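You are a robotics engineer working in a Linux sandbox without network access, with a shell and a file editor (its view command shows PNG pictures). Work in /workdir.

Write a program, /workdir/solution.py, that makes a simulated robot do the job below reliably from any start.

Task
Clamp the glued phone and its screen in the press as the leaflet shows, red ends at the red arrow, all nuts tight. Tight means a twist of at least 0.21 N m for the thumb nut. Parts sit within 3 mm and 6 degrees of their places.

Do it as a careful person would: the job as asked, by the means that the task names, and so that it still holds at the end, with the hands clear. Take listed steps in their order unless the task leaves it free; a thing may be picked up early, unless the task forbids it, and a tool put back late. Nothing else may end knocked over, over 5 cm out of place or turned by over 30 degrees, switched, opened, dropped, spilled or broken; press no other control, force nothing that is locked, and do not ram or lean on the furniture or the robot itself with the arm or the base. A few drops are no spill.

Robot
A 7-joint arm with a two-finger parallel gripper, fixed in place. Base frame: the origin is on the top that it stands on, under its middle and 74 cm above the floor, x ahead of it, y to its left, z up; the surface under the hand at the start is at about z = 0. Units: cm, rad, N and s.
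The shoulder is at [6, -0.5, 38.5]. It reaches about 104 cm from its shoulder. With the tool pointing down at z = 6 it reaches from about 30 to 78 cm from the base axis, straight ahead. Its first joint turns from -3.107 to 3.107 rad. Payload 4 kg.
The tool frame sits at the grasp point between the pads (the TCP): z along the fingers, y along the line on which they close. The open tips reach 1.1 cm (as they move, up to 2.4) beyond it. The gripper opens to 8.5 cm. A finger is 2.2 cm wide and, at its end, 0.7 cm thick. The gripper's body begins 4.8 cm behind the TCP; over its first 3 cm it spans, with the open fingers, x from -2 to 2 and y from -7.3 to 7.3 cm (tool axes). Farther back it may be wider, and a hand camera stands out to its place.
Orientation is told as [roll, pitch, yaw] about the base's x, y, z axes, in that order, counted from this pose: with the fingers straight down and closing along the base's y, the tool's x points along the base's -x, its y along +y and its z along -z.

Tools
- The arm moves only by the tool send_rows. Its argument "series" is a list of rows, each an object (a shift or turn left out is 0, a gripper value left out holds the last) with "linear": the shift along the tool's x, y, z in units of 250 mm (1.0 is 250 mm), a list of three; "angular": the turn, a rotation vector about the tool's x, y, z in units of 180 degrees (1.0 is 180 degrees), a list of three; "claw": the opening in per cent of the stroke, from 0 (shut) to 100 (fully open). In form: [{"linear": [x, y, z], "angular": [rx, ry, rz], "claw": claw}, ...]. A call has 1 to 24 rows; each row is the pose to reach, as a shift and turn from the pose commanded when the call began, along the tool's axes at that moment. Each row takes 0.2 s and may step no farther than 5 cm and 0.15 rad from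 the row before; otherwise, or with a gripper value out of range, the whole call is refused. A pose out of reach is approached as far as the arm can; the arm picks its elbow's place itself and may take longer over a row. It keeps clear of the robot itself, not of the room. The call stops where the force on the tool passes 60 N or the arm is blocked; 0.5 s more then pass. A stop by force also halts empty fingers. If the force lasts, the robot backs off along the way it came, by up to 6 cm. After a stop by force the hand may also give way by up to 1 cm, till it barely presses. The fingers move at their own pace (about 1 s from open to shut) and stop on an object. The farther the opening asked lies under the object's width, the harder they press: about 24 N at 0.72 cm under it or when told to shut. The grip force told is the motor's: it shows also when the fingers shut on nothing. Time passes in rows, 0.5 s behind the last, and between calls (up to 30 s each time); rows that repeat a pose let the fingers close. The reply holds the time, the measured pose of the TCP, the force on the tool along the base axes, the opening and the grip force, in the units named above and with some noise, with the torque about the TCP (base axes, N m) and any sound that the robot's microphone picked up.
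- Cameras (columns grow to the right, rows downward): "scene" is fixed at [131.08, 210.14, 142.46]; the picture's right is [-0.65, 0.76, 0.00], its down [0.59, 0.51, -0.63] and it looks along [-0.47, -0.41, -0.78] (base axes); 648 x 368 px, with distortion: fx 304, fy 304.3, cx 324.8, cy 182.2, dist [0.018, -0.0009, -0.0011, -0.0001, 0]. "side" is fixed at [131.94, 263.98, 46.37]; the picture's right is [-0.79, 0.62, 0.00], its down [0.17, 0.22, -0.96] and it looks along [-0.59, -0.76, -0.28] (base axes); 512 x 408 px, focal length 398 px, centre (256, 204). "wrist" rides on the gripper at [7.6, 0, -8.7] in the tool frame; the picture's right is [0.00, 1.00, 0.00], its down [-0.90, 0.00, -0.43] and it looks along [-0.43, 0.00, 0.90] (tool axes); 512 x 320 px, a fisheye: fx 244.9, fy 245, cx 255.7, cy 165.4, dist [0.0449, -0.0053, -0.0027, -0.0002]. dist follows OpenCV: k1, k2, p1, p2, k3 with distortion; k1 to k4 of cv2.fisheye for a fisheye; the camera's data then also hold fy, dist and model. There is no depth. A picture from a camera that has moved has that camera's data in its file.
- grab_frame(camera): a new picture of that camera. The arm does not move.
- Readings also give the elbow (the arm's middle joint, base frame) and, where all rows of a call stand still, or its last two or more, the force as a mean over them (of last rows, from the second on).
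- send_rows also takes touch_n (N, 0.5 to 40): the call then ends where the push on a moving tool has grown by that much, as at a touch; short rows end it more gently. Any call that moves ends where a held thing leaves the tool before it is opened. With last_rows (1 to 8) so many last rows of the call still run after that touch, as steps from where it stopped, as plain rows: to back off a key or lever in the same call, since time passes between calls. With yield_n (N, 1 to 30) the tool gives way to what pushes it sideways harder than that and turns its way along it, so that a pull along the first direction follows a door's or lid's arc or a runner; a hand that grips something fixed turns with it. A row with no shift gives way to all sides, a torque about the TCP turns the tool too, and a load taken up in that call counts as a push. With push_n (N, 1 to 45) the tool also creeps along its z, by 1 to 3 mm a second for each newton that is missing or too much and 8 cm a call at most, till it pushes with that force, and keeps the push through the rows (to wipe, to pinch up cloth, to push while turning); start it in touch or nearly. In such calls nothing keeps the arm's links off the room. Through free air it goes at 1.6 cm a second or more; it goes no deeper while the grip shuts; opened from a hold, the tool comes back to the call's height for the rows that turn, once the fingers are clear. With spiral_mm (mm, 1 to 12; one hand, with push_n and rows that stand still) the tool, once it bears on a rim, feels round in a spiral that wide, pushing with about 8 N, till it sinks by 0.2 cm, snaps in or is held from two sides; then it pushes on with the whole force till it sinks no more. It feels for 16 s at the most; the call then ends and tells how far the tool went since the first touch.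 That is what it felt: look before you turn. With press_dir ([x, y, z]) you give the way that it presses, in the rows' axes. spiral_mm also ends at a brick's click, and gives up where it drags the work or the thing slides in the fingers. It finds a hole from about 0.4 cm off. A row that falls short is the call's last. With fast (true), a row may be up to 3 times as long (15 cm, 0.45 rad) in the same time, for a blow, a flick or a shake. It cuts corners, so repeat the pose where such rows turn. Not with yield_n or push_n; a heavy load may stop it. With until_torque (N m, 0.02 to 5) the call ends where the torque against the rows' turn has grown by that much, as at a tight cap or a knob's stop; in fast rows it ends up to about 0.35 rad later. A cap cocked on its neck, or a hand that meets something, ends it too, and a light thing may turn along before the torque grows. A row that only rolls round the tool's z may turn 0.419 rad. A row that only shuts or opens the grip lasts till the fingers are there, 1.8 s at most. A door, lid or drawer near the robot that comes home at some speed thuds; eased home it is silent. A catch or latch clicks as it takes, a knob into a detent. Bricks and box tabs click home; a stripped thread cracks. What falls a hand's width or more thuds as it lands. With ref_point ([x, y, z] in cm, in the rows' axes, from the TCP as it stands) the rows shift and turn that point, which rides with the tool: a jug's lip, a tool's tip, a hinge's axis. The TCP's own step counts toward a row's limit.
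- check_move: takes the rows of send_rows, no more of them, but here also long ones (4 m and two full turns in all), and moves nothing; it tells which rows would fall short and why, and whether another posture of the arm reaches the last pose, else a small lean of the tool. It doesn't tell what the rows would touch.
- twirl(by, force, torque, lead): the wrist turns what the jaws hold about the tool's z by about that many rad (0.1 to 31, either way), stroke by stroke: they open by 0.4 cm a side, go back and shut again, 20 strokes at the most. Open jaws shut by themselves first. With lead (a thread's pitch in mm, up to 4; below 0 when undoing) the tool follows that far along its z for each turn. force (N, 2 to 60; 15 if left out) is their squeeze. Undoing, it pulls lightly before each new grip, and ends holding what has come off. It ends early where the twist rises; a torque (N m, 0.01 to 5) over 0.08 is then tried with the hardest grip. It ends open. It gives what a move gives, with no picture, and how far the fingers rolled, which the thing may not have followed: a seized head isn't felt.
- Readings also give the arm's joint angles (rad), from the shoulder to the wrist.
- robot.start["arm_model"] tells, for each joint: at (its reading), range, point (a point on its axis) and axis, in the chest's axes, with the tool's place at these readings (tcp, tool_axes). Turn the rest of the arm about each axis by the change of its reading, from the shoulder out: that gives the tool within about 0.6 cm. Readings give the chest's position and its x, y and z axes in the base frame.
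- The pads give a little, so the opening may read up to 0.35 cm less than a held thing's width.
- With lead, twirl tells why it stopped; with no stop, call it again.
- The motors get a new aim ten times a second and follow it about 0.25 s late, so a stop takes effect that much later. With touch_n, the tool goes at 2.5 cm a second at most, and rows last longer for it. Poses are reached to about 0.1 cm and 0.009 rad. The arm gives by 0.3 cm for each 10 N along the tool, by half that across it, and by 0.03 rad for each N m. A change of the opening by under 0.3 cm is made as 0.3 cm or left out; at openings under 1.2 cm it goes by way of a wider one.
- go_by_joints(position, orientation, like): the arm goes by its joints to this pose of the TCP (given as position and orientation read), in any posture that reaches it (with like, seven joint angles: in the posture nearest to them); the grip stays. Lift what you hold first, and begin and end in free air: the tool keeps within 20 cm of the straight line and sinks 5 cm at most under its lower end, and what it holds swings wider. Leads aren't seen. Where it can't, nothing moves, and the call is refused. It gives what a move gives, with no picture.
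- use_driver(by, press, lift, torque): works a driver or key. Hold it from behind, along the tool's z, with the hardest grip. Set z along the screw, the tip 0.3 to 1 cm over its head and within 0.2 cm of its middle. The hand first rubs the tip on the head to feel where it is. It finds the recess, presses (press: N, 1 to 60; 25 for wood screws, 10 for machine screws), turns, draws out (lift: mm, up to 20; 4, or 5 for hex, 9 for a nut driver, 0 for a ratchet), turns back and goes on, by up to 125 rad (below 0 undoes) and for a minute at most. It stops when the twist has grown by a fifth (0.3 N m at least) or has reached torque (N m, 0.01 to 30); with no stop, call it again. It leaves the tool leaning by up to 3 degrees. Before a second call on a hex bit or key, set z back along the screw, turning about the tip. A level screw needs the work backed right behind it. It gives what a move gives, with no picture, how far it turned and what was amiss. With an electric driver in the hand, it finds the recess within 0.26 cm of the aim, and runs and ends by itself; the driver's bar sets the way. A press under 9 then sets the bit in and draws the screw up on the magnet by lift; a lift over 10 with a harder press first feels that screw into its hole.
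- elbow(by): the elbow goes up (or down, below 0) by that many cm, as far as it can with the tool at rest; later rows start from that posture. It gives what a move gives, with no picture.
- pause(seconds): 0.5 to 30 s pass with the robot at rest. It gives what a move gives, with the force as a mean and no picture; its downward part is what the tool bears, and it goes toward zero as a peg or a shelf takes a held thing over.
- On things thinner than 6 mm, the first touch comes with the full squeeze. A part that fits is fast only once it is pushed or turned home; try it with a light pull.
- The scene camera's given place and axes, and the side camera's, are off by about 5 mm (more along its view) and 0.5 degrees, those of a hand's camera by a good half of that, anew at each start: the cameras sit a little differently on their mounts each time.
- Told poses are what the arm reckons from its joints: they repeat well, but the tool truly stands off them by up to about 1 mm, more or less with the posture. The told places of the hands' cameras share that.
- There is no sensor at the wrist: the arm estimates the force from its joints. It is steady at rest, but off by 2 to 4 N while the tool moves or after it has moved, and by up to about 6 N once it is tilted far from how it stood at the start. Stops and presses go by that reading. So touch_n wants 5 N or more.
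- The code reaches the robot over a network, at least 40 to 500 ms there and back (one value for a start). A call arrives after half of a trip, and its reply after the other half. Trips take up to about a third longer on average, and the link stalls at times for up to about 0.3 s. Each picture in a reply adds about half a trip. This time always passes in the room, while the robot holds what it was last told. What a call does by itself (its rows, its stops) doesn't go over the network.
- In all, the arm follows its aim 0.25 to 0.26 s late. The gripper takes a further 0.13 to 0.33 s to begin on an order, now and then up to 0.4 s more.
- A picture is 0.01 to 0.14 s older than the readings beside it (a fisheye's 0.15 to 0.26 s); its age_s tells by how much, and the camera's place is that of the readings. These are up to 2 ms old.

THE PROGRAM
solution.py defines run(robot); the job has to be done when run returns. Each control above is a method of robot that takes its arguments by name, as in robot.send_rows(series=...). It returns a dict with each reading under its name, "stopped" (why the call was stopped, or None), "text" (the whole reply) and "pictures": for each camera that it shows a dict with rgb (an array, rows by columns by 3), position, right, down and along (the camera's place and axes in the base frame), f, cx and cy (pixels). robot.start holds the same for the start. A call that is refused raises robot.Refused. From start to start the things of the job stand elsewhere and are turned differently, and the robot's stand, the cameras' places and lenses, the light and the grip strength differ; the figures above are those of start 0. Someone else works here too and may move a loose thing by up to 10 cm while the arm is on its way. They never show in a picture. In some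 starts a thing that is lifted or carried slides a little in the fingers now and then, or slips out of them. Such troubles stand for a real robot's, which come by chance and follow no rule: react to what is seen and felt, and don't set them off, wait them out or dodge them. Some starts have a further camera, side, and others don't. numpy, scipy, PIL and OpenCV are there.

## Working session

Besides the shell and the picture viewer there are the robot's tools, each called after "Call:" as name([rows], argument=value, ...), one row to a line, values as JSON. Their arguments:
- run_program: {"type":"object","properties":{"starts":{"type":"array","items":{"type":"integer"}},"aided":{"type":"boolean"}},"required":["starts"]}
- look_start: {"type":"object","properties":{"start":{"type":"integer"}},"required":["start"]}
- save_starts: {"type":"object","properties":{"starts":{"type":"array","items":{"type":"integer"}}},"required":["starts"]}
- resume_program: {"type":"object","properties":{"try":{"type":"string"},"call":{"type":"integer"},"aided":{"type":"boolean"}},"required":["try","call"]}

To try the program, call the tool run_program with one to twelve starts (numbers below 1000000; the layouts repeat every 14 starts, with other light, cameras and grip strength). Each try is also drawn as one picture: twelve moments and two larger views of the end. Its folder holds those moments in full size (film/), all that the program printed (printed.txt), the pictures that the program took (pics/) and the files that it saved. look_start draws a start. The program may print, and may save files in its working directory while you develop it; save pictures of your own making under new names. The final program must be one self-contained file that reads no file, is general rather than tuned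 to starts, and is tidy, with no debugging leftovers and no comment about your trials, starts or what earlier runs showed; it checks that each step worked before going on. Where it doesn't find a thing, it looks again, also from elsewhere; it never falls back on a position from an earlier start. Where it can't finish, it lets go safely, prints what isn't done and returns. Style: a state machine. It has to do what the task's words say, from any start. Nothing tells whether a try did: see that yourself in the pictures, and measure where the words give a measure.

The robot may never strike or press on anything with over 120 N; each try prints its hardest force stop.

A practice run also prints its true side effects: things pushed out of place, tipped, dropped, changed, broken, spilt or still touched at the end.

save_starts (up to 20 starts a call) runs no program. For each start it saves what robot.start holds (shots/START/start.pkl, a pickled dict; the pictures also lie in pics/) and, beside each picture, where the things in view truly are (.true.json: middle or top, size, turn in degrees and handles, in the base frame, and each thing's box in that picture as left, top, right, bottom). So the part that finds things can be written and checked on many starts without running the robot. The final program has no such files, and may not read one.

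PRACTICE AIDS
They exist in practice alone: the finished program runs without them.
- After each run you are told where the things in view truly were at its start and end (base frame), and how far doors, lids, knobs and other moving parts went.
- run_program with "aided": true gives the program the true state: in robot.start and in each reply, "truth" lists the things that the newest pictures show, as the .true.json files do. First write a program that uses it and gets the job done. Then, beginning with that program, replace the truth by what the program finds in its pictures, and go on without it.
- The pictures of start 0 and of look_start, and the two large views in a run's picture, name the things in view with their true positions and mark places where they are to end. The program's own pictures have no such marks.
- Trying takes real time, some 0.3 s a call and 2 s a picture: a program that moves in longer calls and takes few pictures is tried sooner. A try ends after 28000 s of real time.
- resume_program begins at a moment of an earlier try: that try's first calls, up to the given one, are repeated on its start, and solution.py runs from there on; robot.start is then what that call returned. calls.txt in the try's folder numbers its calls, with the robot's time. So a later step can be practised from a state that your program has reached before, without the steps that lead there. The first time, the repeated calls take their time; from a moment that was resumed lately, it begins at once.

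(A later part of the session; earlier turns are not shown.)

```bash
cd /workdir && cat dev/src/60_bench.py
```

```text
# ---------------------------------------------------------------------------- what is known of the bench

HEADROOM = 4.3  # the arm travels higher than anything small that may stand about
CAMERA_SLACK = (0.3, 0.3, 0.6, 0.01, 0.01, 0.01)


class Bench:
    """Takes the pictures and keeps what they tell of the room, the loose things and the press."""

    def __init__(self, arm):
        self.arm = arm
        self.camera = Camera(arm.robot.start['pictures']['wrist'], arm.pose)
        self.table, self.walls = None, []
        self.things = []
        self.seated = []  # the parts in the press, posed in the base's frame
        self.held = None  # the part in the hand, posed in the tool's frame
        self.viewpoints = []

    def every(self, *kinds):
        return [thing for thing in self.things if thing.kind in kinds]

    @property
    def base(self):
        return self.every(BASE)[0]

    @property
    def stack(self):
        return [Thing(part.kind, self.base.pose @ part.pose) for part in self.seated]

    def in_press(self, kind):
        return [part for part in self.seated if part.kind is kind]

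    def others(self, thing):
        return [other for other in self.things + self.stack if other is not thing]

    def strays(self):
        """The loose parts that lie on the press, the topmost first."""
        return sorted((part for part in self.every(*PARTS) if ground(part.middle, [self.base]) > 0), key=lambda part: -part.middle[2])

    def unseat(self, part):
        """Counts a part of the press as loose again; returns it as such."""
        self.seated.remove(part)
        self.things.append(Thing(part.kind, self.base.pose @ part.pose))
        return self.things[-1]

    def blockers(self):
        """What may stand in the way of a look."""
        press = self.stack if self.every(BASE) else []
        return STAND + [solid.moved(thing.pose) for thing in self.every(LEAFLET, CARTON) + press for solid in thing.kind.opaque]

    def obstacles(self, without=None):
        return STAND + self.walls + [CEILING] + solids_of(self.others(without))

    def airspace(self):
        floor = HEADROOM if self.every(LEAFLET) else TALLEST
        solids = [solid for solid in self.obstacles() if solid.top > floor]
        return Space(self.arm.kinematics, solids + [FLOOR.moved(shift(Z * floor))], self.arm.opening,
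                     self.held.solids if self.held else ())

    def look(self):
        self.arm.rest()
        picture = self.arm.robot.grab_frame(camera='wrist')['pictures']['wrist']
        return View(self.camera, picture, self.arm.pose, self.arm.opening)

    def look_from(self, tools, costs):
        """Takes a picture from the best of these tool poses, given what each costs besides its posture."""
        space = self.airspace()
        clear = np.isfinite(costs) & (space.hand_gap(tools) > 2)
        order = np.flatnonzero(clear)[np.argsort(costs[clear])][:80]
        if not len(order):
            raise Trouble('there is no free place to look from')
        joints, strain = self.arm.postures(tools[order], space)
        best = np.argmin(strain + costs[order])
        if not np.isfinite(strain[best]):
            raise Trouble('no place to look from is in reach')
        self.arm.travel(joints[best], space)
        return self.look()

    def look_at(self, point, distance, bearing):
        """A picture of the point from about that distance, with the camera on about that side."""
        yaw, pitch, farther = grid(np.arange(-6, 6) * math.pi / 6, (-0.9, -0.6, -0.3, 0, 0.3, 0.6), (1, 1.4, 2)).T
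        aim = apply(self.camera.mount, np.multiply.outer(distance * farther, (0, -0.1, 1)))
        tools = shift(point) @ about(Z, bearing + yaw) @ DOWNWARD @ about(Y, pitch) @ shift(-aim)
        eyes = (tools @ self.camera.mount)[:, :3, 3]
        hidden = np.array([any(solid.hides(eye, point + Z) for solid in self.blockers()) for eye in eyes])
        slant = np.arccos(unit(eyes - point)[:, 2])
        return self.look_from(tools, np.abs(yaw) + 2 * np.maximum(0, slant - 0.45) + 2 * (farther - 1) + 5 * hidden)

    def look_around(self):
        """Three pictures from high up, which tell where the table and the walls are."""
        x, y = self.arm.pose[:2, 3] - self.arm.kinematics.shoulder[:2]
        azimuth = np.clip(math.atan2(y, x), -1, 1)
        x, y = self.arm.kinematics.shoulder[:2] + 42 * np.array([math.cos(azimuth), math.sin(azimuth)])
        views = [self.look_from((level(x, y, 42, azimuth + yaw) @ DOWNWARD)[None], np.zeros(1))
                 for yaw in np.array([2, 0, -2]) * math.copysign(1, self.arm.joints[6])]
        self.camera.balance(views)
        self.measure_room(views)
        return views

    def measure_room(self, views):
        self.table = find_table(views)
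        self.walls = find_walls(self.table, views)

    def look_over(self, views, count):
        """These pictures and more, up to the count, until they cover the table."""
        while len(views) < count and (view := self.next_view(views)):
            views = views + [view]
            if not self.things:
                self.measure_room(views)
        return views

    def next_view(self, views):
        """A picture from where most is to be seen that these views leave out; None if little is left."""
        shoulder = self.arm.kinematics.shoulder * (1, 1, 0)
        cells = grid(np.arange(-100, 120, 6), np.arange(-110, 110, 6), [0])
        cells = cells[(self.table.distance(cells) < 3) & (norm(cells - shoulder) < 110) & (STAND[1].distance(cells) > 1)]
        cells[::3, 2] = 9
        blockers = self.blockers()

        def quality(eye):
            local = apply(invert(eye), cells)
            seen = sample(self.camera.mask(STROKE), self.camera.pixels(local))
            for solid in blockers:
                seen *= ~solid.hides(eye[:3, 3], cells)
            return seen * np.minimum(1, 50 ** 2 * eye[2, 3] / norm(local) ** 3)

        radius, azimuth, yaw, pitch = grid((32, 46, 60, 72), np.arange(-2.1, 2.2, 0.3), np.arange(-2, 2.1), (0, 0.45, -0.45)).T
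        tools = shift(shoulder + 34 * Z) @ about(Z, azimuth) @ shift(np.outer(radius, X)) @ about(Z, yaw) @ DOWNWARD @ about(Y, pitch)
        tools = tools[self.table.distance(tools[:, :3, 3] * (1, 1, 0)) < 5]
        for earlier in self.viewpoints[-12:]:
            tools = tools[apart(tools, earlier) > 8]
        have = sum(quality(view.eye) for view in views) + np.zeros(len(cells))
        gains = np.array([np.minimum(quality(eye), np.maximum(0, 2 - have)) @ np.exp(-have) for eye in tools @ self.camera.mount])
        if gains.max(initial=0) < 8:
            return None
        view = self.look_from(tools, -2.5 * np.log(gains + 1e-3))
        self.viewpoints.append(view.tool)
        return view

    def calibrate(self, views):
        """Finds the base and, from its holes and edges, how the camera sits on the hand."""
        results, before = [], self.camera.correction
        for rough, score in spot(BASE, views, self.table, self.blockers())[:4]:
            self.camera.correction = np.eye(4)
            pose, support = fit(BASE.outlines, rough.pose, views, rough.slack, self.blockers(), 1.5, camera_slack=CAMERA_SLACK)
            results.append((support > 0.7, score, pose, self.camera.correction))
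        found, _, pose, correction = max(results, key=lambda result: result[:2], default=(False,) * 4)
        self.camera.correction = correction if found else before
        if not found:
            raise Trouble('the base is not to be seen')
        self.things = [thing for thing in self.things if thing.kind is not BASE] + [Thing(BASE, pose)]

    def take_stock(self, kinds, views, area, fallen=False):
        """Looks for those things of these kinds that are not yet known."""
        covered = [part for part in self.stack if part.kind in FLATS][:-1]
        for kind in kinds:
            if self.missing(kind):
                others = self.things + [part for part in self.stack if all((part.pose != low.pose).any() for low in covered)]
                self.things += locate(kind, views, area, self.blockers(), others, fallen)[:self.missing(kind)]

    def missing(self, kind):
        return kind.count - sum(thing.kind is kind for thing in self.things + self.seated + [self.held] * bool(self.held))

    def review(self, views, area):
        """Brings what is known of the area up to date: what is gone is forgotten, and what is missing is looked for."""
        def is_in_view(thing):
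            return area.distance(thing.middle) < 0 and any(view.shows(thing.middle + Z, self.blockers()) for view in views)

        if area.distance(self.base.middle) < -6 and not self.follow_press(views):
            self.find_press(views)
        for thing in filter(is_in_view, self.every(TRAY, RACK)):
            if not self.follow(thing, views):
                found = locate(thing.kind, views, self.table, self.blockers(), [])
                thing.pose = next((other.pose for other in found if apart(other.pose, thing.pose) < 12), thing.pose)
        for thing in filter(is_in_view, self.every(*PARTS)):
            if not self.follow(thing, views):
                self.things.remove(thing)
        self.take_stock(PARTS, views, area, fallen=True)

    def check_seats(self, views):
        """Strikes those pegs off the press that do not show in their holes, and the top layer if it has shifted."""
        for peg in self.in_press(PEG):
            top = apply(self.base.pose @ peg.pose, np.c_[ring(0.12), np.full(12, 3.85)])
            blue = np.hstack([sample(view.shades['blue'], view.pixels(top))[view.shows(top, self.blockers())] for view in views])
            if len(blue) and blue.mean() < 0.3:
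                self.seated.remove(peg)
        for layer in [part for part in self.seated if part.kind in FLATS][-1:]:
            loose = self.unseat(layer)
            if not self.follow(loose, views):
                self.things.remove(loose)
            elif loose.lies_at(self.base.pose @ layer.pose):
                self.things.remove(loose)
                self.seated.append(layer)

    def follow(self, thing, views):
        """Measures a loose thing anew; returns whether the pictures show it about where it was."""
        blockers = self.blockers() + self.base.solids[1:]
        seen, support = thing.measured(views, blockers, 0.9)
        if support < 0.55 or any(map(seen.is_same_as, self.others(thing))):
            return False
        thing.pose = seen.pose
        if not thing.kind.is_round:
            beneath = [other for other in self.others(thing) if other.middle[2] < thing.middle[2]]
            pose, other = fit(thing.kind.outlines, thing.resting(beneath), views, (0.3, 0.3, 0.04, 0.002, 0.002, 0.03), blockers, 0.4)
            if other > support - 0.12:
                thing.pose = pose
        return True

    def past_load(self, view):
        return view.without([solid.moved(self.held.pose) for solid in self.held.kind.opaque]) if self.held else view

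    def measure_press(self, pose, views, reach):
        covered = self.in_press(PLATE)  # the plate dims what is under it
        marks = self.in_press(BUSH) + self.in_press(NUT) if covered else self.in_press(PEG)
        marks = [part.kind.outlines[0].moved(part.pose) for part in marks]
        outlines = (BASE.outlines[:1] if covered else BASE.outlines) + marks
        solids = BASE.body + [solid.moved(part.pose) for part in self.seated for solid in part.kind.opaque]
        blockers = STAND + solids_of(self.every(LEAFLET, CARTON)) + [solid.moved(pose) for solid in solids]
        return fit(outlines, pose, views, (reach, reach, 0.05, 0, 0, 0.06 * reach), blockers, reach)

    def follow_press(self, views):
        """Measures the base, with the parts in it, anew; returns whether it is about where it was."""
        pose, support = self.measure_press(self.base.pose, [self.past_load(view) for view in views], 0.5)
        if support > 0.5:
            self.base.pose = pose
        return support > 0.5

    def find_press(self, views):
        """Looks for the base after it has been moved: round about where it was, and wherever its pattern shows."""
        nearby = [self.base.pose @ level(x, y, 0, yaw) for x, y, yaw in grid((0, -3, 3), (0, -3, 3), (0, -0.3, 0.3))]
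        best = 0.5
        for rough in nearby + [rough.pose for rough, _ in spot(BASE, views, self.table, STAND)[:4]]:
            pose, support = self.measure_press(rough, views, 1.5)
            if support > best:
                self.base.pose, best = pose, support
            if best > 0.75:
                return

    def follow_held(self, view):
        """Measures how the part sits in the fingers; returns whether the picture shows it there."""
        kind = self.held.kind
        pads = view.tool @ shift(Z * (tip_reach(view.opening) - 0.5))
        slack = (0.4, 0.02, 0.4, 0.01, 0.1, 0.1 if kind is PLATE else 0.01)
        squash = np.diag([1, view.opening / kind.width if kind is PAD else 1, 1, 1])
        outlines = [outline.moved(squash) for outline in kind.outlines]
        pose, support = fit(outlines, view.tool @ self.held.pose, [view], slack, reach=0.7, frame=pads)
        if support > 0.5:
            self.held.pose = invert(view.tool) @ pose
        return support > 0.5
```

```bash
cd /workdir && cat dev/src/70_plan.py
```

```text
# ---------------------------------------------------------------------------- choosing grasps

LEANS = np.radians(np.arange(-60, 61, 12))
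SLIGHT_LEANS = np.radians([-8, -6, -4, -2, 2, 4, 6, 8])  # for a nut whose post the upright hand does not reach
LOOK_BACK = 11  # so far before a grasp the hand stops for its first picture
OPEN_BY = (1.9, 0.9)  # so much wider than a part the fingers open: where there is room, and where there is not
RELEASE_BY = 0.9
HOOK_GAP = 2.0  # so far behind a pad's edge the finger tips come down to hook it
UPRIGHT_REACH = (25.0, 71.0)  # between these distances from the shoulder the upright hand has room to turn a nut
LEEWAY = 4.2  # so far the press may be slid from its place
PARKING_COST, TOWING_COST = 10.0, 28.0
HANDY = 48  # the arm works best this far from its shoulder


def ways_out(tools):
    """Straight ways to a part and away with it: between the hand's axis and the vertical, or bent away from the stand."""
    back = -tools[:, :3, 2]
    places, plate = tools[:, :2, 3], STAND[0].corners()[:, :2]
    away = np.c_[unit(places - np.clip(places, plate.min(0) + 2, plate.max(0) - 2)), np.zeros(len(tools))]
    return LOOK_BACK * unit(np.array([unit(back + Z), back, unit(back + Z) + 0.5 * away, back + 0.5 * away]))


def leaning(opening, leans):
    """Tool poses whose fingers close on the z axis with their lowest corner at z = 0."""
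    across = -1.1 * np.clip(leans / 0.8, -1, 1)
    rise = (1.1 - np.abs(across)) * np.abs(np.sin(leans))
    tips = np.outer(across, X) + tip_reach(opening) * Z
    return shift(np.outer(rise, Z)) @ DOWNWARD @ about(Y, leans) @ shift(-tips)


def grasps(thing, layered=False):
    """Tool poses that grip the thing as it lies, and how awkward each is.

    Once there are layers in the press, a peg has to be held at the fingers' edge to go in beside them.
    """
    kind, stance = thing.kind, thing.pose @ shift(Z * thing.kind.tip_height)
    spins, offsets, leans = SPINS, (0,), np.r_[LEANS, SLIGHT_LEANS] if kind is NUT else LEANS
    if kind in FLATS:
        spins, offsets, leans = (0, math.pi), (0, -1.5, 1.5, -3, 3, -4.5, 4.5), LEANS[1:-1]
    elif thing.is_lying:
        stance = level(*thing.middle[:2], thing.underside + 0.15, math.atan2(thing.pose[1, 2], thing.pose[0, 2]))
        spins, offsets = (0, math.pi), (0.7, 0, -0.7) if kind is PEG else (0, -0.4, 0.4)
    depths = (0.15, 0) if kind is SCREEN else (0,)
    asides = (0.7, -0.7) if kind is PEG and layered and not thing.is_lying else (0,)
    spin, offset, lean, depth, aside = grid(spins, offsets, leans, depths, asides).T
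    place = shift(np.outer(offset, X) - np.outer(depth, Z)) @ about(Z, spin) @ shift(np.outer(aside, X))
    return stance @ place @ leaning(kind.width, lean), 0.6 * np.abs(offset - offsets[0]) + 4 * (depths[0] - depth) + 3 * lean ** 2


def holds(kind):
    """Places on a flat thing where the shut finger tips can draw it, and which way its edge faces if they hook behind that.

    Elsewhere they press on its top, beside the phone's glue. A pad under pressure would take the tray along.
    """
    (length, width, _), top = kind.body[0].half, kind.body[0].top
    places = [(x, -0.7, top) for x in (-2.4, 0, 4)] if kind is PHONE else [(x, 0, top) for x in (-4.4, 0, 4.4)]
    hooks = [(place + side * width * Y, side * Y) for place in places for side in (-1, 1)]
    hooks += [(top * Z + side * length * X, side * X) for side in (-1, 1)]
    return [(place, np.zeros(3)) for place in places] + hooks * (kind is PAD)


@dataclass
class Move:
    """A tool pose to work at, the way from there to where the hand comes from, and the posture at that place."""
    cost: float = np.inf
    tool: np.ndarray = None
    way: np.ndarray = None
    joints: np.ndarray = None
    opening: float = 0.0
    pull: np.ndarray = None  # for drawing a part along
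    presses: bool = False  # whether the finger tips bear on its top for that

    def __bool__(self):
        return self.tool is not None


def cheapest(moves):
    return min(moves, key=lambda move: move.cost, default=Move())


class Planner:
    """Weighs up the ways to take a part and to set it down."""

    def __init__(self, arm, bench):
        self.arm, self.bench = arm, bench
        self.failed = []  # tool poses at which the work went wrong

    def rate(self, tools, ways, extra, opening, floor, thing=None):
        """Those of the tool poses that the hand can get to on one of the ways, the cheapest first.

        The finger tips may go down to the floor, and so are not kept off what lies lower. The thing
        is what they go for: it is not in their way, but has to get clear of the stand itself.
        """
        kinematics, spare = self.arm.kinematics, 0.05 if thing else 0.02  # a part that is still to be measured needs leeway
        extra = extra + np.zeros(len(tools))
        for tool in self.failed:
            extra += 4 * (norm(tools[:, :3, 3] - tool[:3, 3]) + 3 * norm(rotation_of(invert(tool) @ tools)) < 1.4)
        space = Space(kinematics, [solid for solid in self.bench.obstacles(thing) if solid.top > floor + 0.3], opening)
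        index = np.flatnonzero(np.isfinite(extra) & (hand_height(tools, opening) > floor + 1.2) & (tools[:, 2, 2] < -0.4))
        if not len(index):
            return []
        joints, costs = self.arm.postures(tools[index], space, spare)
        moves, left = [], np.isfinite(costs)
        for number, way in enumerate(np.broadcast_to(ways, (len(ways), len(tools), 3))[:, index]):
            chosen = np.flatnonzero(left)
            if not len(chosen):
                break
            shifts = shift(np.multiply.outer((0, 0.12, 0.3, 0.45, 0.65, 1), way[chosen]))
            gap = np.min([space.hand_gap(moved @ tools[index[chosen]], 2.0) for moved in shifts], axis=0)
            if thing and opening:
                gap = np.minimum(gap, STAND[0].distance(apply(shifts, thing.solids[0].skin())).min((0, 2), initial=2.0))
            starts, reached = kinematics.solve(shifts[-1] @ tools[index[chosen]], joints[chosen], 6, spare)
            fine = reached & is_usable(starts) & (gap > 0.2) & (space.arm_gap(starts) > 0.5)
            total = costs[chosen] + extra[index[chosen]] + 2 * np.maximum(0, 1.5 - gap) ** 2 + 0.1 * number
            moves += [Move(total[i], tools[index[chosen[i]]], way[chosen[i]], starts[i], opening) for i in np.flatnonzero(fine)]
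            left[chosen[fine & (gap > 1)]] = False
        return sorted(moves, key=lambda move: move.cost)

    def placing(self, held, goals, height, drop, extra=0.0, thing=None):
        """The best way to set the held part down on one of the goals, coming from where its underside is that high.

        Where the hand would else get too low, the part may be let go above the goal by up to the drop.
        """
        kind, opening = held.kind, held.kind.width + RELEASE_BY
        tools, floor = goals @ invert(held.pose), Thing(kind, goals[0]).underside
        lowest = np.minimum(apply(tools, finger_tips(kind.width))[..., 2].min(1) + 0.1, hand_height(tools, opening) - 1.3)
        lifts = np.maximum(floor - lowest, 0)
        extra = extra + 3 * tilt_of(tools) ** 2 + np.where(lifts < drop, 2 * lifts, np.inf)
        ways = np.outer(height - floor - lifts, Z)[None]
        return cheapest(self.rate(shift(np.outer(lifts, Z)) @ tools, ways, extra, opening, floor, thing))

    def seating(self, held, seat, thing=None):
        """The best way to bring the held part to its seat. A nut needs a hand that is about upright, to be turned."""
        goals = alike(held.kind, self.bench.base.pose @ seat)
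        tilts = tilt_of(goals @ invert(held.pose)) * (held.kind is NUT)
        extra = np.where(tilts < 0.17, 15 * tilts, np.inf)
        return self.placing(held, goals, POST_TOP + 1.6, 1.2 if held.kind is BUSH else 0.3, extra, thing)

    def parking(self, held, seat):
        """The best way to set the held part down on a free spot of the table, from where it can be taken to its seat.

        A round part that cannot be stood up is laid down with its top toward the robot.
        """
        kind, table = held.kind, self.bench.table
        radius, azimuth = grid(np.arange(34, 73, 2), np.arange(-1.8, 1.8, 0.05)).T
        spots = self.arm.kinematics.shoulder * (1, 1, 0) + radius[:, None] * about(Z, azimuth)[:, :3, 0]
        stances, (length, width, _) = shift(spots)[:, None] @ about(Z, SPINS), kind.body[0].extent
        thirds = apply(stances, np.outer((-2 / 3, 0, 2 / 3), length * X) + 0.5 * Z)
        room = np.min([solid.distance(thirds).min(-1) for solid in self.bench.obstacles()], axis=0)
        edge = (table.extent[:2] - np.abs(apply(invert(table.pose), thirds)[..., :2])).min((2, 3))
        room = np.minimum(room, edge - 3) - max(math.hypot(length / 3, width), 2.5)
        costs = 0.04 * norm(spots - self.arm.pose[:3, 3])[:, None] + np.where(room > 0.8, 0.4 * np.maximum(0, 4 - room), np.inf)
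        best = Move()
        for _ in range(12):
            index = costs.min(1).argmin()
            if costs[index].min() >= best.cost or best.cost < PARKING_COST:
                break
            choices, extra = [stances[index]], costs[index]
            if kind.is_round:
                standing = Thing(kind, shift(spots[index]))
                lying = [standing.toppled(azimuth[index] + math.pi + swing).pose for swing in (-0.6, -0.3, 0, 0.3, 0.6)]
                choices, extra = [alike(kind, standing.pose), alike(kind, lying)], extra.min()
            move = next(filter(None, (self.placing(held, goals, HEADROOM + 2.2, 2.0, extra) for goals in choices)), Move())
            if move:
                move.cost = move.cost / 3 + min(self.picking(Thing(kind, move.tool @ held.pose).on_table(), seat).cost, 40)
            best = cheapest([best, move])
            costs[norm(spots - spots[index]) < 6] = np.inf
        return best

    def sunk(self, points, without, margin=0.0):
        """How far the deepest of the points lies under the table, or under a broad thing on it."""
        return np.maximum(ground(points, self.bench.others(without), margin) - points[..., 2], 0).max(-1)

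    def picks(self, thing, without):
        """The ways to grip the thing, the cheapest first."""
        (tools, awkward), kind, moves = grasps(thing, bool(self.bench.in_press(PAD))), thing.kind, []
        core = apply(thing.pose, kind.body[0].skin() * (0.9, 0.8, 1))
        allowed = 0.1 + self.sunk(core, without)  # a rough pose may itself be too low
        on_posts = kind in (PLATE, BUSH) and thing.underside > 4
        ways = LOOK_BACK * Z[None] if on_posts else ways_out(tools)
        for spare, extra in zip(OPEN_BY, (0, 1.5)):
            if cheapest(moves).cost > extra:
                tips = np.vstack([finger_tips(kind.width + share * spare) for share in (0, 0.5, 1)])
                stubbing = np.maximum(self.sunk(apply(tools, tips), without, 0.2) - allowed, 0)
                moves += self.rate(tools, ways, awkward + extra + 100 * stubbing, kind.width + spare, thing.underside, without)
        return sorted(moves, key=lambda move: move.cost)

    def picking(self, thing, seat):
        """The best way to take the thing, counting what it then costs to seat it or, failing that, to park it."""
        best, weighed = Move(), []
        for pick in self.picks(thing, thing):
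            held = Thing(thing.kind, invert(pick.tool) @ thing.pose)
            axis = held.pose[:3, 2:] if thing.kind.is_round else held.pose[:3]
            if pick.cost < best.cost and not any(np.allclose(axis, other, atol=0.01) for other in weighed):
                weighed.append(axis)
                if seat is not None:
                    upright = abs(held.pose[2, 2]) if thing.kind in (BUSH, NUT) else -held.pose[2, 2]
                    stays_lying = thing.kind.is_round and upright < 0.55
                    pick.cost += min(self.seating(held, seat, thing).cost, PARKING_COST + 6 * stays_lying)
                best = cheapest([best, pick])
        return best

    def first_to_pull(self, moves, pull, floor, thing=None):
        """The first of these moves from which the hand can go on along the pull."""
        for move in moves[:6]:
            along = shift(np.outer((0.33, 0.67, 1), pull)) @ move.tool
            if len(self.rate(along, move.way[None], 0, move.opening, floor, thing)) == 3:
                move.pull = pull
                return move
        return Move()

    def tows(self, thing):
        """Places for the shut finger tips and pulls that draw a flat thing along, the most promising first."""
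        trays, body, options = self.bench.every(TRAY), thing.kind.body[0], []
        solids = [STAND[1]] + solids_of([other for other in self.bench.others(thing) if other not in trays])
        for (place, outward), heading, length in itertools.product(holds(thing.kind), SPINS[::2], (4.5, 8)):
            pull, outward, presses = length * about(Z, heading)[:3, 0], thing.pose[:3, :3] @ outward, not outward.any()
            if not presses and outward @ pull > -0.75 * length:
                continue
            poses = thing.towed(place, pull)
            rims = apply(poses[1:], body.skin()[:64])
            room = min(min(solid.distance(rims * (1, 1, 0) + Z).min() for solid in solids), 2)
            if room < 0.3 or self.bench.table.distance(rims * (1, 1, 0)).max() > 0.1:
                continue
            track = apply(poses, [place])[:, 0]
            rubbing = (thing.kind is PAD) * ground(rims, trays).any(1)  # a pad clings to the tray
            if presses:
                risk = 15 * np.ptp(ground(track, trays)) + 3 * (thing.kind is PAD) + 1.5 * length * rubbing.mean()
            else:
                track, pull = track + HOOK_GAP * outward - 0.75 * Z, pull * (1 + 1.2 / length)
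                risk = 100 * self.sunk(np.r_[track, track - HOOK_GAP * outward] - 0.1 * Z, thing) + 0.3 * length * rubbing.mean()
            end = Thing(thing.kind, Thing(thing.kind, poses[-1]).resting(trays))
            risk += 3 * self.sunk(rims, thing).max() + 30 * max(tilt_of(end.pose) - tilt_of(thing.pose), 0)
            rest = min(cheapest(self.picks(end, thing)).cost, 20 + 4 * rubbing[-1]) + 0.2 * abs(self.arm.radius(end.middle) - HANDY)
            options.append((rest + 0.2 * length + risk - room, track[0], pull, presses))
        return [option[1:] for option in sorted(options, key=lambda option: option[0])]

    def towing(self, thing):
        """The best way to draw a flat thing, with the shut finger tips, to where it can be taken."""
        spin, lean = grid(SPINS, LEANS).T
        for place, pull, presses in self.tows(thing):
            tools, floor = shift(place) @ about(Z, spin) @ leaning(0, lean), min(thing.underside, place[2] - 0.2)
            moves = self.rate(tools, ways_out(tools), 3 * lean ** 2, 0, floor, thing if presses else None)
            if move := self.first_to_pull(moves, pull, floor, thing):
                move.presses = presses
                return move
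        return Move()

    def nudging(self, thing):
        """The best way to get the finger tips round a round thing, however it lies, and slide it into the open."""
        floor = thing.underside
        opening = 2 * norm(np.vstack([solid.skin() for solid in thing.solids]) - thing.middle).max() + 0.7
        spin, aside, lean = grid(SPINS, (0, -0.7, 0.7), LEANS[1:-1]).T
        tools = level(*thing.middle[:2], floor + 0.2, 0) @ about(Z, spin) @ shift(np.outer(aside, X)) @ leaning(thing.kind.width, lean)
        moves = self.rate(tools, ways_out(tools), 3 * lean ** 2 + np.abs(aside), opening, floor, thing)
        pulls = 3.5 * about(Z, SPINS)[:, :3, 0]
        solids = [solid for solid in self.bench.obstacles(thing) if solid.top > floor + 0.3]
        room = np.min([solid.distance(thing.middle + np.multiply.outer((0.4, 1), pulls)) for solid in solids], axis=0).sum(0)
        return next(filter(None, (self.first_to_pull(moves, pull, floor, thing) for pull in pulls[np.argsort(-room)[:8]])), Move())

    def sliding(self, home):
        """The best way to slide the press, by its plate's knob, to where the upright hand reaches the posts better, if need be."""
        base = self.bench.base
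        heading, length = grid(SPINS, np.linspace(0, LEEWAY, 7)).T
        pulls = np.vstack([np.zeros(3), (home - base.middle) * (1, 1, 0) + length[:, None] * about(Z, heading)[:, :3, 0]])
        radii = self.arm.radius(apply(shift(pulls) @ base.pose, np.c_[POSTS, np.zeros(4)]))
        margin = np.minimum(radii - UPRIGHT_REACH[0], UPRIGHT_REACH[1] - radii).min(1)
        if margin[0] > -0.4:
            return Move()
        board, solids = base.solids[0], [STAND[1]] + solids_of([thing for thing in self.bench.things if thing is not base])
        rims = np.vstack([solid.skin() for solid in solids]) * (1, 1, 0) + 0.5 * Z
        room = np.min([board.distance(rims - pulls[:, None]).min(1)]
                      + [solid.distance(board.skin() + pulls[:, None]).min(1) for solid in solids], axis=0)
        costs = 0.2 * norm(pulls) - 2 * margin.clip(max=1.5) - room.clip(max=2.5)
        costs[(margin < margin[0] + 0.8) | (room < 0.3)] = np.inf
        if not np.isfinite(costs.min()):
            return Move()
        tools, awkward = grasps(Thing(PLATE, base.pose @ self.bench.in_press(PLATE)[0].pose))
        moves = self.rate(tools, LOOK_BACK * Z[None], awkward, PLATE.width + OPEN_BY[0], POST_TOP)
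        return self.first_to_pull(moves, pulls[costs.argmin()], POST_TOP)

    def turning(self, nut):
        """The best way to bring the fingers round a nut that sits on its post."""
        spin, lean = grid(SPINS, np.r_[0, SLIGHT_LEANS]).T
        tools = nut.pose @ shift(Z * NUT.tip_height) @ about(Z, spin) @ leaning(NUT.width, lean)
        return cheapest(self.rate(tools, 4 * Z[None], 15 * np.abs(lean), NUT.width + 1.2, POST_TOP))
```

```bash
cd /workdir && sed -n 1,290p dev/src/80_job.py
```

```text
# ---------------------------------------------------------------------------- the job

THREAD_PITCH = 1.25  # mm
SNUG, TIGHT = 0.15, 0.4  # N m; tight is over the 0.21 asked for by more than the arm's own friction
NUT_ON, NUT_DOWN = 7.5, 6.75  # heights of a nut's underside: where the thread begins, and on the bush
LEAST_ROUNDS, MOST_ROUNDS = 3, 8  # of tightening: each nut that is tightened eases its neighbours
PATIENCE, MOST_STATES = 80, 700  # so many states may pass without a step being done, and in all


@dataclass
class Step:
    """A part goes to a seat in the base's frame; from the entry height on, pegs, posts or a hole guide it."""
    kind: Kind
    seat: np.ndarray
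    entry: float

    def is_done_by(self, part):
        return part.kind is self.kind and norm((part.pose - self.seat)[:3, 3]) < 1.4


@dataclass
class Turning:
    """A nut, posed in the base's frame, is to be turned until it takes the torque."""
    nut: Thing
    torque: float
    stalls: int = 0  # so many times in a row it has not come down
    misses: int = 0  # so many times in a row it was not to be seen


def leaflet_steps():
    layers = ((PAD, 1.4), (PHONE, 2.4), (SCREEN, 3.1), (PAD, 3.35))
    return ([Step(PEG, shift([x, y, 0.4]), BASE_TOP) for x, y in HOLES]
            + [Step(kind, shift(Z * height), 4.2) for kind, height in layers]
            + [Step(PLATE, shift(Z * 4.35), POST_TOP)]
            + [Step(BUSH, shift([x, y, 5.35]), POST_TOP) for x, y in POSTS]
            + [Step(NUT, shift([x, y, NUT_ON]), POST_TOP) for x, y in POSTS])


class Job:
    """The state machine. Each state is a method that returns the next one, or None at the end."""

    def __init__(self, robot):
        self.arm = Arm(robot)
        self.bench = Bench(self.arm)
        self.planner = Planner(self.arm, self.bench)
        self.leaflet = leaflet_steps()
        self.views = []  # the pictures of the survey
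        self.part = None  # the loose part that is being fetched
        self.move = Move()  # where the hand works, or is to work next
        self.exit = None  # where the hand has to go back to before it may travel
        self.doubts = []  # places that have to be looked at before the work goes on
        self.turnings = []  # the nuts to be turned next, each with its torque
        self.rounds = 0  # of tightening
        self.holding = 0  # so many nuts in a row have stood the twist without giving
        self.unchecked = False  # whether the parts in the press have to be checked before the next one goes in
        self.clearing = False  # whether the press is being opened again
        self.may_reopen = True
        self.home = None  # where the press stood when the plate went on
        self.effort = self.setbacks = 0  # since the last step was done

    def run(self):
        state = self.survey
        for count in itertools.count():
            self.effort += 1
            try:
                state = state() if self.effort < PATIENCE and count < MOST_STATES else self.give_up()
            except (Trouble, self.arm.robot.Refused) as trouble:
                state = self.after_setback(trouble)
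            if not state:
                return

    def after_setback(self, trouble):
        print(f'Setback: {trouble}.')
        self.setbacks += 1
        if isinstance(trouble, Dropped):
            self.bench.held = None
            self.doubts.append(self.arm.pose[:3, 3])
        elif self.move:
            self.doubts.append(self.move.tool[:3, 3])
            if not isinstance(trouble, Moved):
                self.planner.failed.append(self.move.tool)
        if self.doubts and self.bench.seated and not self.bench.in_press(PLATE) and not isinstance(trouble, Moved):
            self.unchecked |= self.bench.base.solids[0].distance(self.doubts[-1] * (1, 1, 0)) < 12
        return self.recover

    @property
    def steps(self):
        """The steps that are still to be done."""
        return [step for step in self.leaflet if not any(map(step.is_done_by, self.bench.seated))]

    @property
    def step(self):
        return self.steps[0]

    @property
    def is_tight(self):
        return self.rounds >= LEAST_ROUNDS and self.holding >= len(POSTS) and not self.turnings

    def seat_of(self, part):
        """The seat that the part is to go to now; None if it is not its turn."""
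        return self.step.seat if self.steps and part.kind is self.step.kind and not self.unchecked else None

    def is_seated(self, part, step):
        """Whether the part lies in the seat of the step; a nut may be anywhere on the thread."""
        seat = self.bench.base.pose @ step.seat
        depths = (0, 0.6) if part.kind is NUT else (0,)
        return part.kind is step.kind and any(part.lies_at(shift(-depth * Z) @ seat) for depth in depths)

    def enter_in_press(self, step):
        self.bench.seated.append(Thing(step.kind, step.seat))
        if step.kind is PLATE:
            self.home = self.bench.base.middle
        if step.kind is NUT:
            self.turnings.append(Turning(self.bench.seated[-1], SNUG))

    def step_done(self):
        self.effort, self.setbacks, self.planner.failed = 0, 0, []
        return self.choose

    def approach(self):
        """Travels to where the way to the planned work begins."""
        self.arm.travel(self.move.joints, self.bench.airspace())
        self.exit = self.arm.pose[:3, 3]

    def back_out(self):
        if self.exit is not None:
            self.arm.glide(shift(self.exit - self.arm.pose[:3, 3]) @ self.arm.pose, 1.0)
        self.exit = None

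    def advance(self, target):
        if self.arm.glide(target, 0.5, touch_n=10):
            raise Trouble('the hand met something on its way')

    def sight(self, views):
        """Measures the part that the hand is going for; returns whether it still lies as the plan has it."""
        part, planned = self.part, copy.copy(self.part)
        if not (self.bench.follow(part, views[-1:]) and self.bench.follow(part, views)):
            raise Moved(f'the {part.kind.name} is not where it was')
        return norm(part.middle - planned.middle) < 1.2 and norm(rotation_of(invert(planned.pose) @ part.pose)) < 0.3

    def sees_hold(self, view):
        """Whether the picture shows how the part sits in the fingers."""
        kind = self.bench.held.kind
        if self.arm.opening < kind.width - 0.6:
            raise Dropped(f'the {kind.name} has left the fingers')
        return self.bench.follow_held(view)

    def let_go(self):
        kind, self.bench.held = self.bench.held.kind, None
        self.arm.grip(kind.width + RELEASE_BY)
        self.back_out()

    # ---- finding things

    def survey(self):
        """Looks the table over from high up, for the room and the large things."""
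        arm, bench = self.arm, self.bench
        arm.glide(shift(Z * max(0, 38 - arm.pose[2, 3])) @ arm.pose)
        self.views = bench.look_over(bench.look_around(), 11)
        bench.calibrate(self.views)
        bench.take_stock(FIXTURES, self.views, bench.table)
        return self.calibrate

    def calibrate(self):
        """Measures the base and the camera from close by, and then finds the parts in all the pictures."""
        bench = self.bench
        close = [bench.look_at(bench.base.middle, distance, yaw_of(bench.base.pose) + side * math.pi / 2)
                 for side, distance in enumerate((30, 20, 22, 20))]
        bench.calibrate(close)
        bench.take_stock(FIXTURES + PARTS, self.views + close, bench.table)
        self.views = []
        return self.search if any(bench.missing(kind) for kind in PARTS) else self.choose

    def search(self):
        """Looks the whole table over again, from other places, for what is missing."""
        bench = self.bench
        self.effort += 10
        views = bench.look_over([], 8)
        if not bench.follow_press(views):
            bench.find_press(views)
        bench.take_stock(FIXTURES, views, bench.table)
        bench.take_stock(PARTS, views, bench.table, fallen=True)
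        is_lost = self.effort > 20 and (bench.missing(BUSH) or bench.missing(NUT))
        return self.reopen if is_lost and self.may_reopen and bench.in_press(PLATE) and not bench.in_press(NUT) else self.choose

    def reopen(self):
        """Has the bushes and the plate taken off again: a part that is nowhere else may have rolled under the plate."""
        for part in self.bench.in_press(BUSH) + self.bench.in_press(PLATE):
            self.bench.unseat(part)
        self.unchecked, self.clearing, self.may_reopen = True, True, False
        return self.step_done()

    def recover(self):
        """Backs away from where something went wrong. What the hand still holds is tried again or, in turn, set aside."""
        if self.views or not self.bench.every(BASE):
            self.bench.things, self.effort = [], self.effort + 10
            return self.survey
        move, self.move = self.move, Move()
        try:
            if move and self.exit is not None and not self.bench.held:
                self.arm.grip(move.opening)
            self.back_out()
        finally:
            self.exit = None
        if self.bench.held:
            return self.carry if self.setbacks % 2 else self.park
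        return self.choose if self.doubts else self.search

    def examine(self):
        """Looks closely at a place in doubt, from three sides. If that is the press, with nothing on top, its parts are checked."""
        bench, place, self.move = self.bench, self.doubts.pop() * (1, 1, 0), Move()
        bearing = math.atan2(*(place - self.arm.kinematics.shoulder)[1::-1])
        views = [bench.look_at(place, distance, bearing + side) for distance, side in ((26, -1.2), (36, 0), (26, 1.2))]
        area = Solid(shift(place), (22, 22, 20))
        bench.review(views, area)
        if self.unchecked and norm(place - bench.base.middle) < 7 and not bench.strays():
            self.unchecked = self.clearing = False
            bench.check_seats(views)
            bench.take_stock(PARTS, views, area, fallen=True)
        return self.choose

    # ---- fetching a part

    def choose(self):
        """Decides what is to be done next. What has strayed into the press comes before the next step."""
        bench = self.bench
        if self.doubts:
            return self.examine
        if self.turnings:
            return self.reach_nut
        if not self.steps:
            return self.finish if self.is_tight else self.tighten
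        for part, step in itertools.product(bench.every(self.step.kind), self.steps):
            if self.is_seated(part, step) and not self.clearing:
                bench.things.remove(part)
                self.enter_in_press(step)
                return self.step_done()
        if bench.strays():
            return self.fetch(bench.strays()[:1])
        if self.unchecked:
            self.doubts.append(bench.base.middle)
            return self.examine
        if not bench.every(self.step.kind) or (self.step.kind is NUT and bench.missing(NUT)):
            return self.search
        self.move = self.planner.sliding(self.home) if self.step.kind is NUT else Move()
        if self.move:
            return self.slide_press
        return self.fetch(sorted(bench.every(self.step.kind), key=lambda part: abs(self.arm.radius(part.middle) - HANDY)))

    def fetch(self, parts):
        """Plans to take the first of the parts that lies well for it or, failing that, to draw one to a better place."""
        planner = self.planner
        for self.part in parts:
            self.move = planner.picking(self.part, self.seat_of(self.part))
            if self.move.cost < TOWING_COST and sum(norm(tool[:3, 3] - self.part.middle) < 8 for tool in planner.failed) < 2:
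                return self.take
        for self.part in parts:
            self.move = planner.towing(self.part) if self.part.kind in FLATS else planner.nudging(self.part)
            if self.move:
                return self.drag
        self.move = planner.picking(self.part, self.seat_of(self.part))
        if self.move:
            return self.take
        self.doubts.append(self.part.middle)
        self.effort += 15
        raise Trouble(f'there is no way to take the {self.part.kind.name}')

    def drag(self):
        """Draws a part that cannot be taken where it lies to a better place."""
        arm, part, move = self.arm, self.part, self.move
        touch = invert(part.pose) @ move.tool
        arm.grip(move.opening)
        self.approach()
        if not self.sight([self.bench.look()]):
            self.back_out()
            return self.choose
        self.advance(shift(0.1 * move.way) @ part.pose @ touch)
        if move.presses:
            arm.glide(shift(-0.6 * Z) @ part.pose @ touch, 0.15, touch_n=5)
            arm.press(7)
            arm.stroke(shift(move.pull) @ arm.pose, 0.4, **arm.pressing(7))
        else:
            self.advance(part.pose @ touch)
            arm.grip(min(move.opening, part.kind.width - 0.3))
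            self.advance(shift(move.pull + 0.1 * Z) @ arm.pose)
            arm.grip(move.opening)
        arm.glide(shift(Z) @ arm.pose)
        self.exit = self.exit + move.pull
        self.back_out()
        self.doubts.append(part.middle + move.pull)
```

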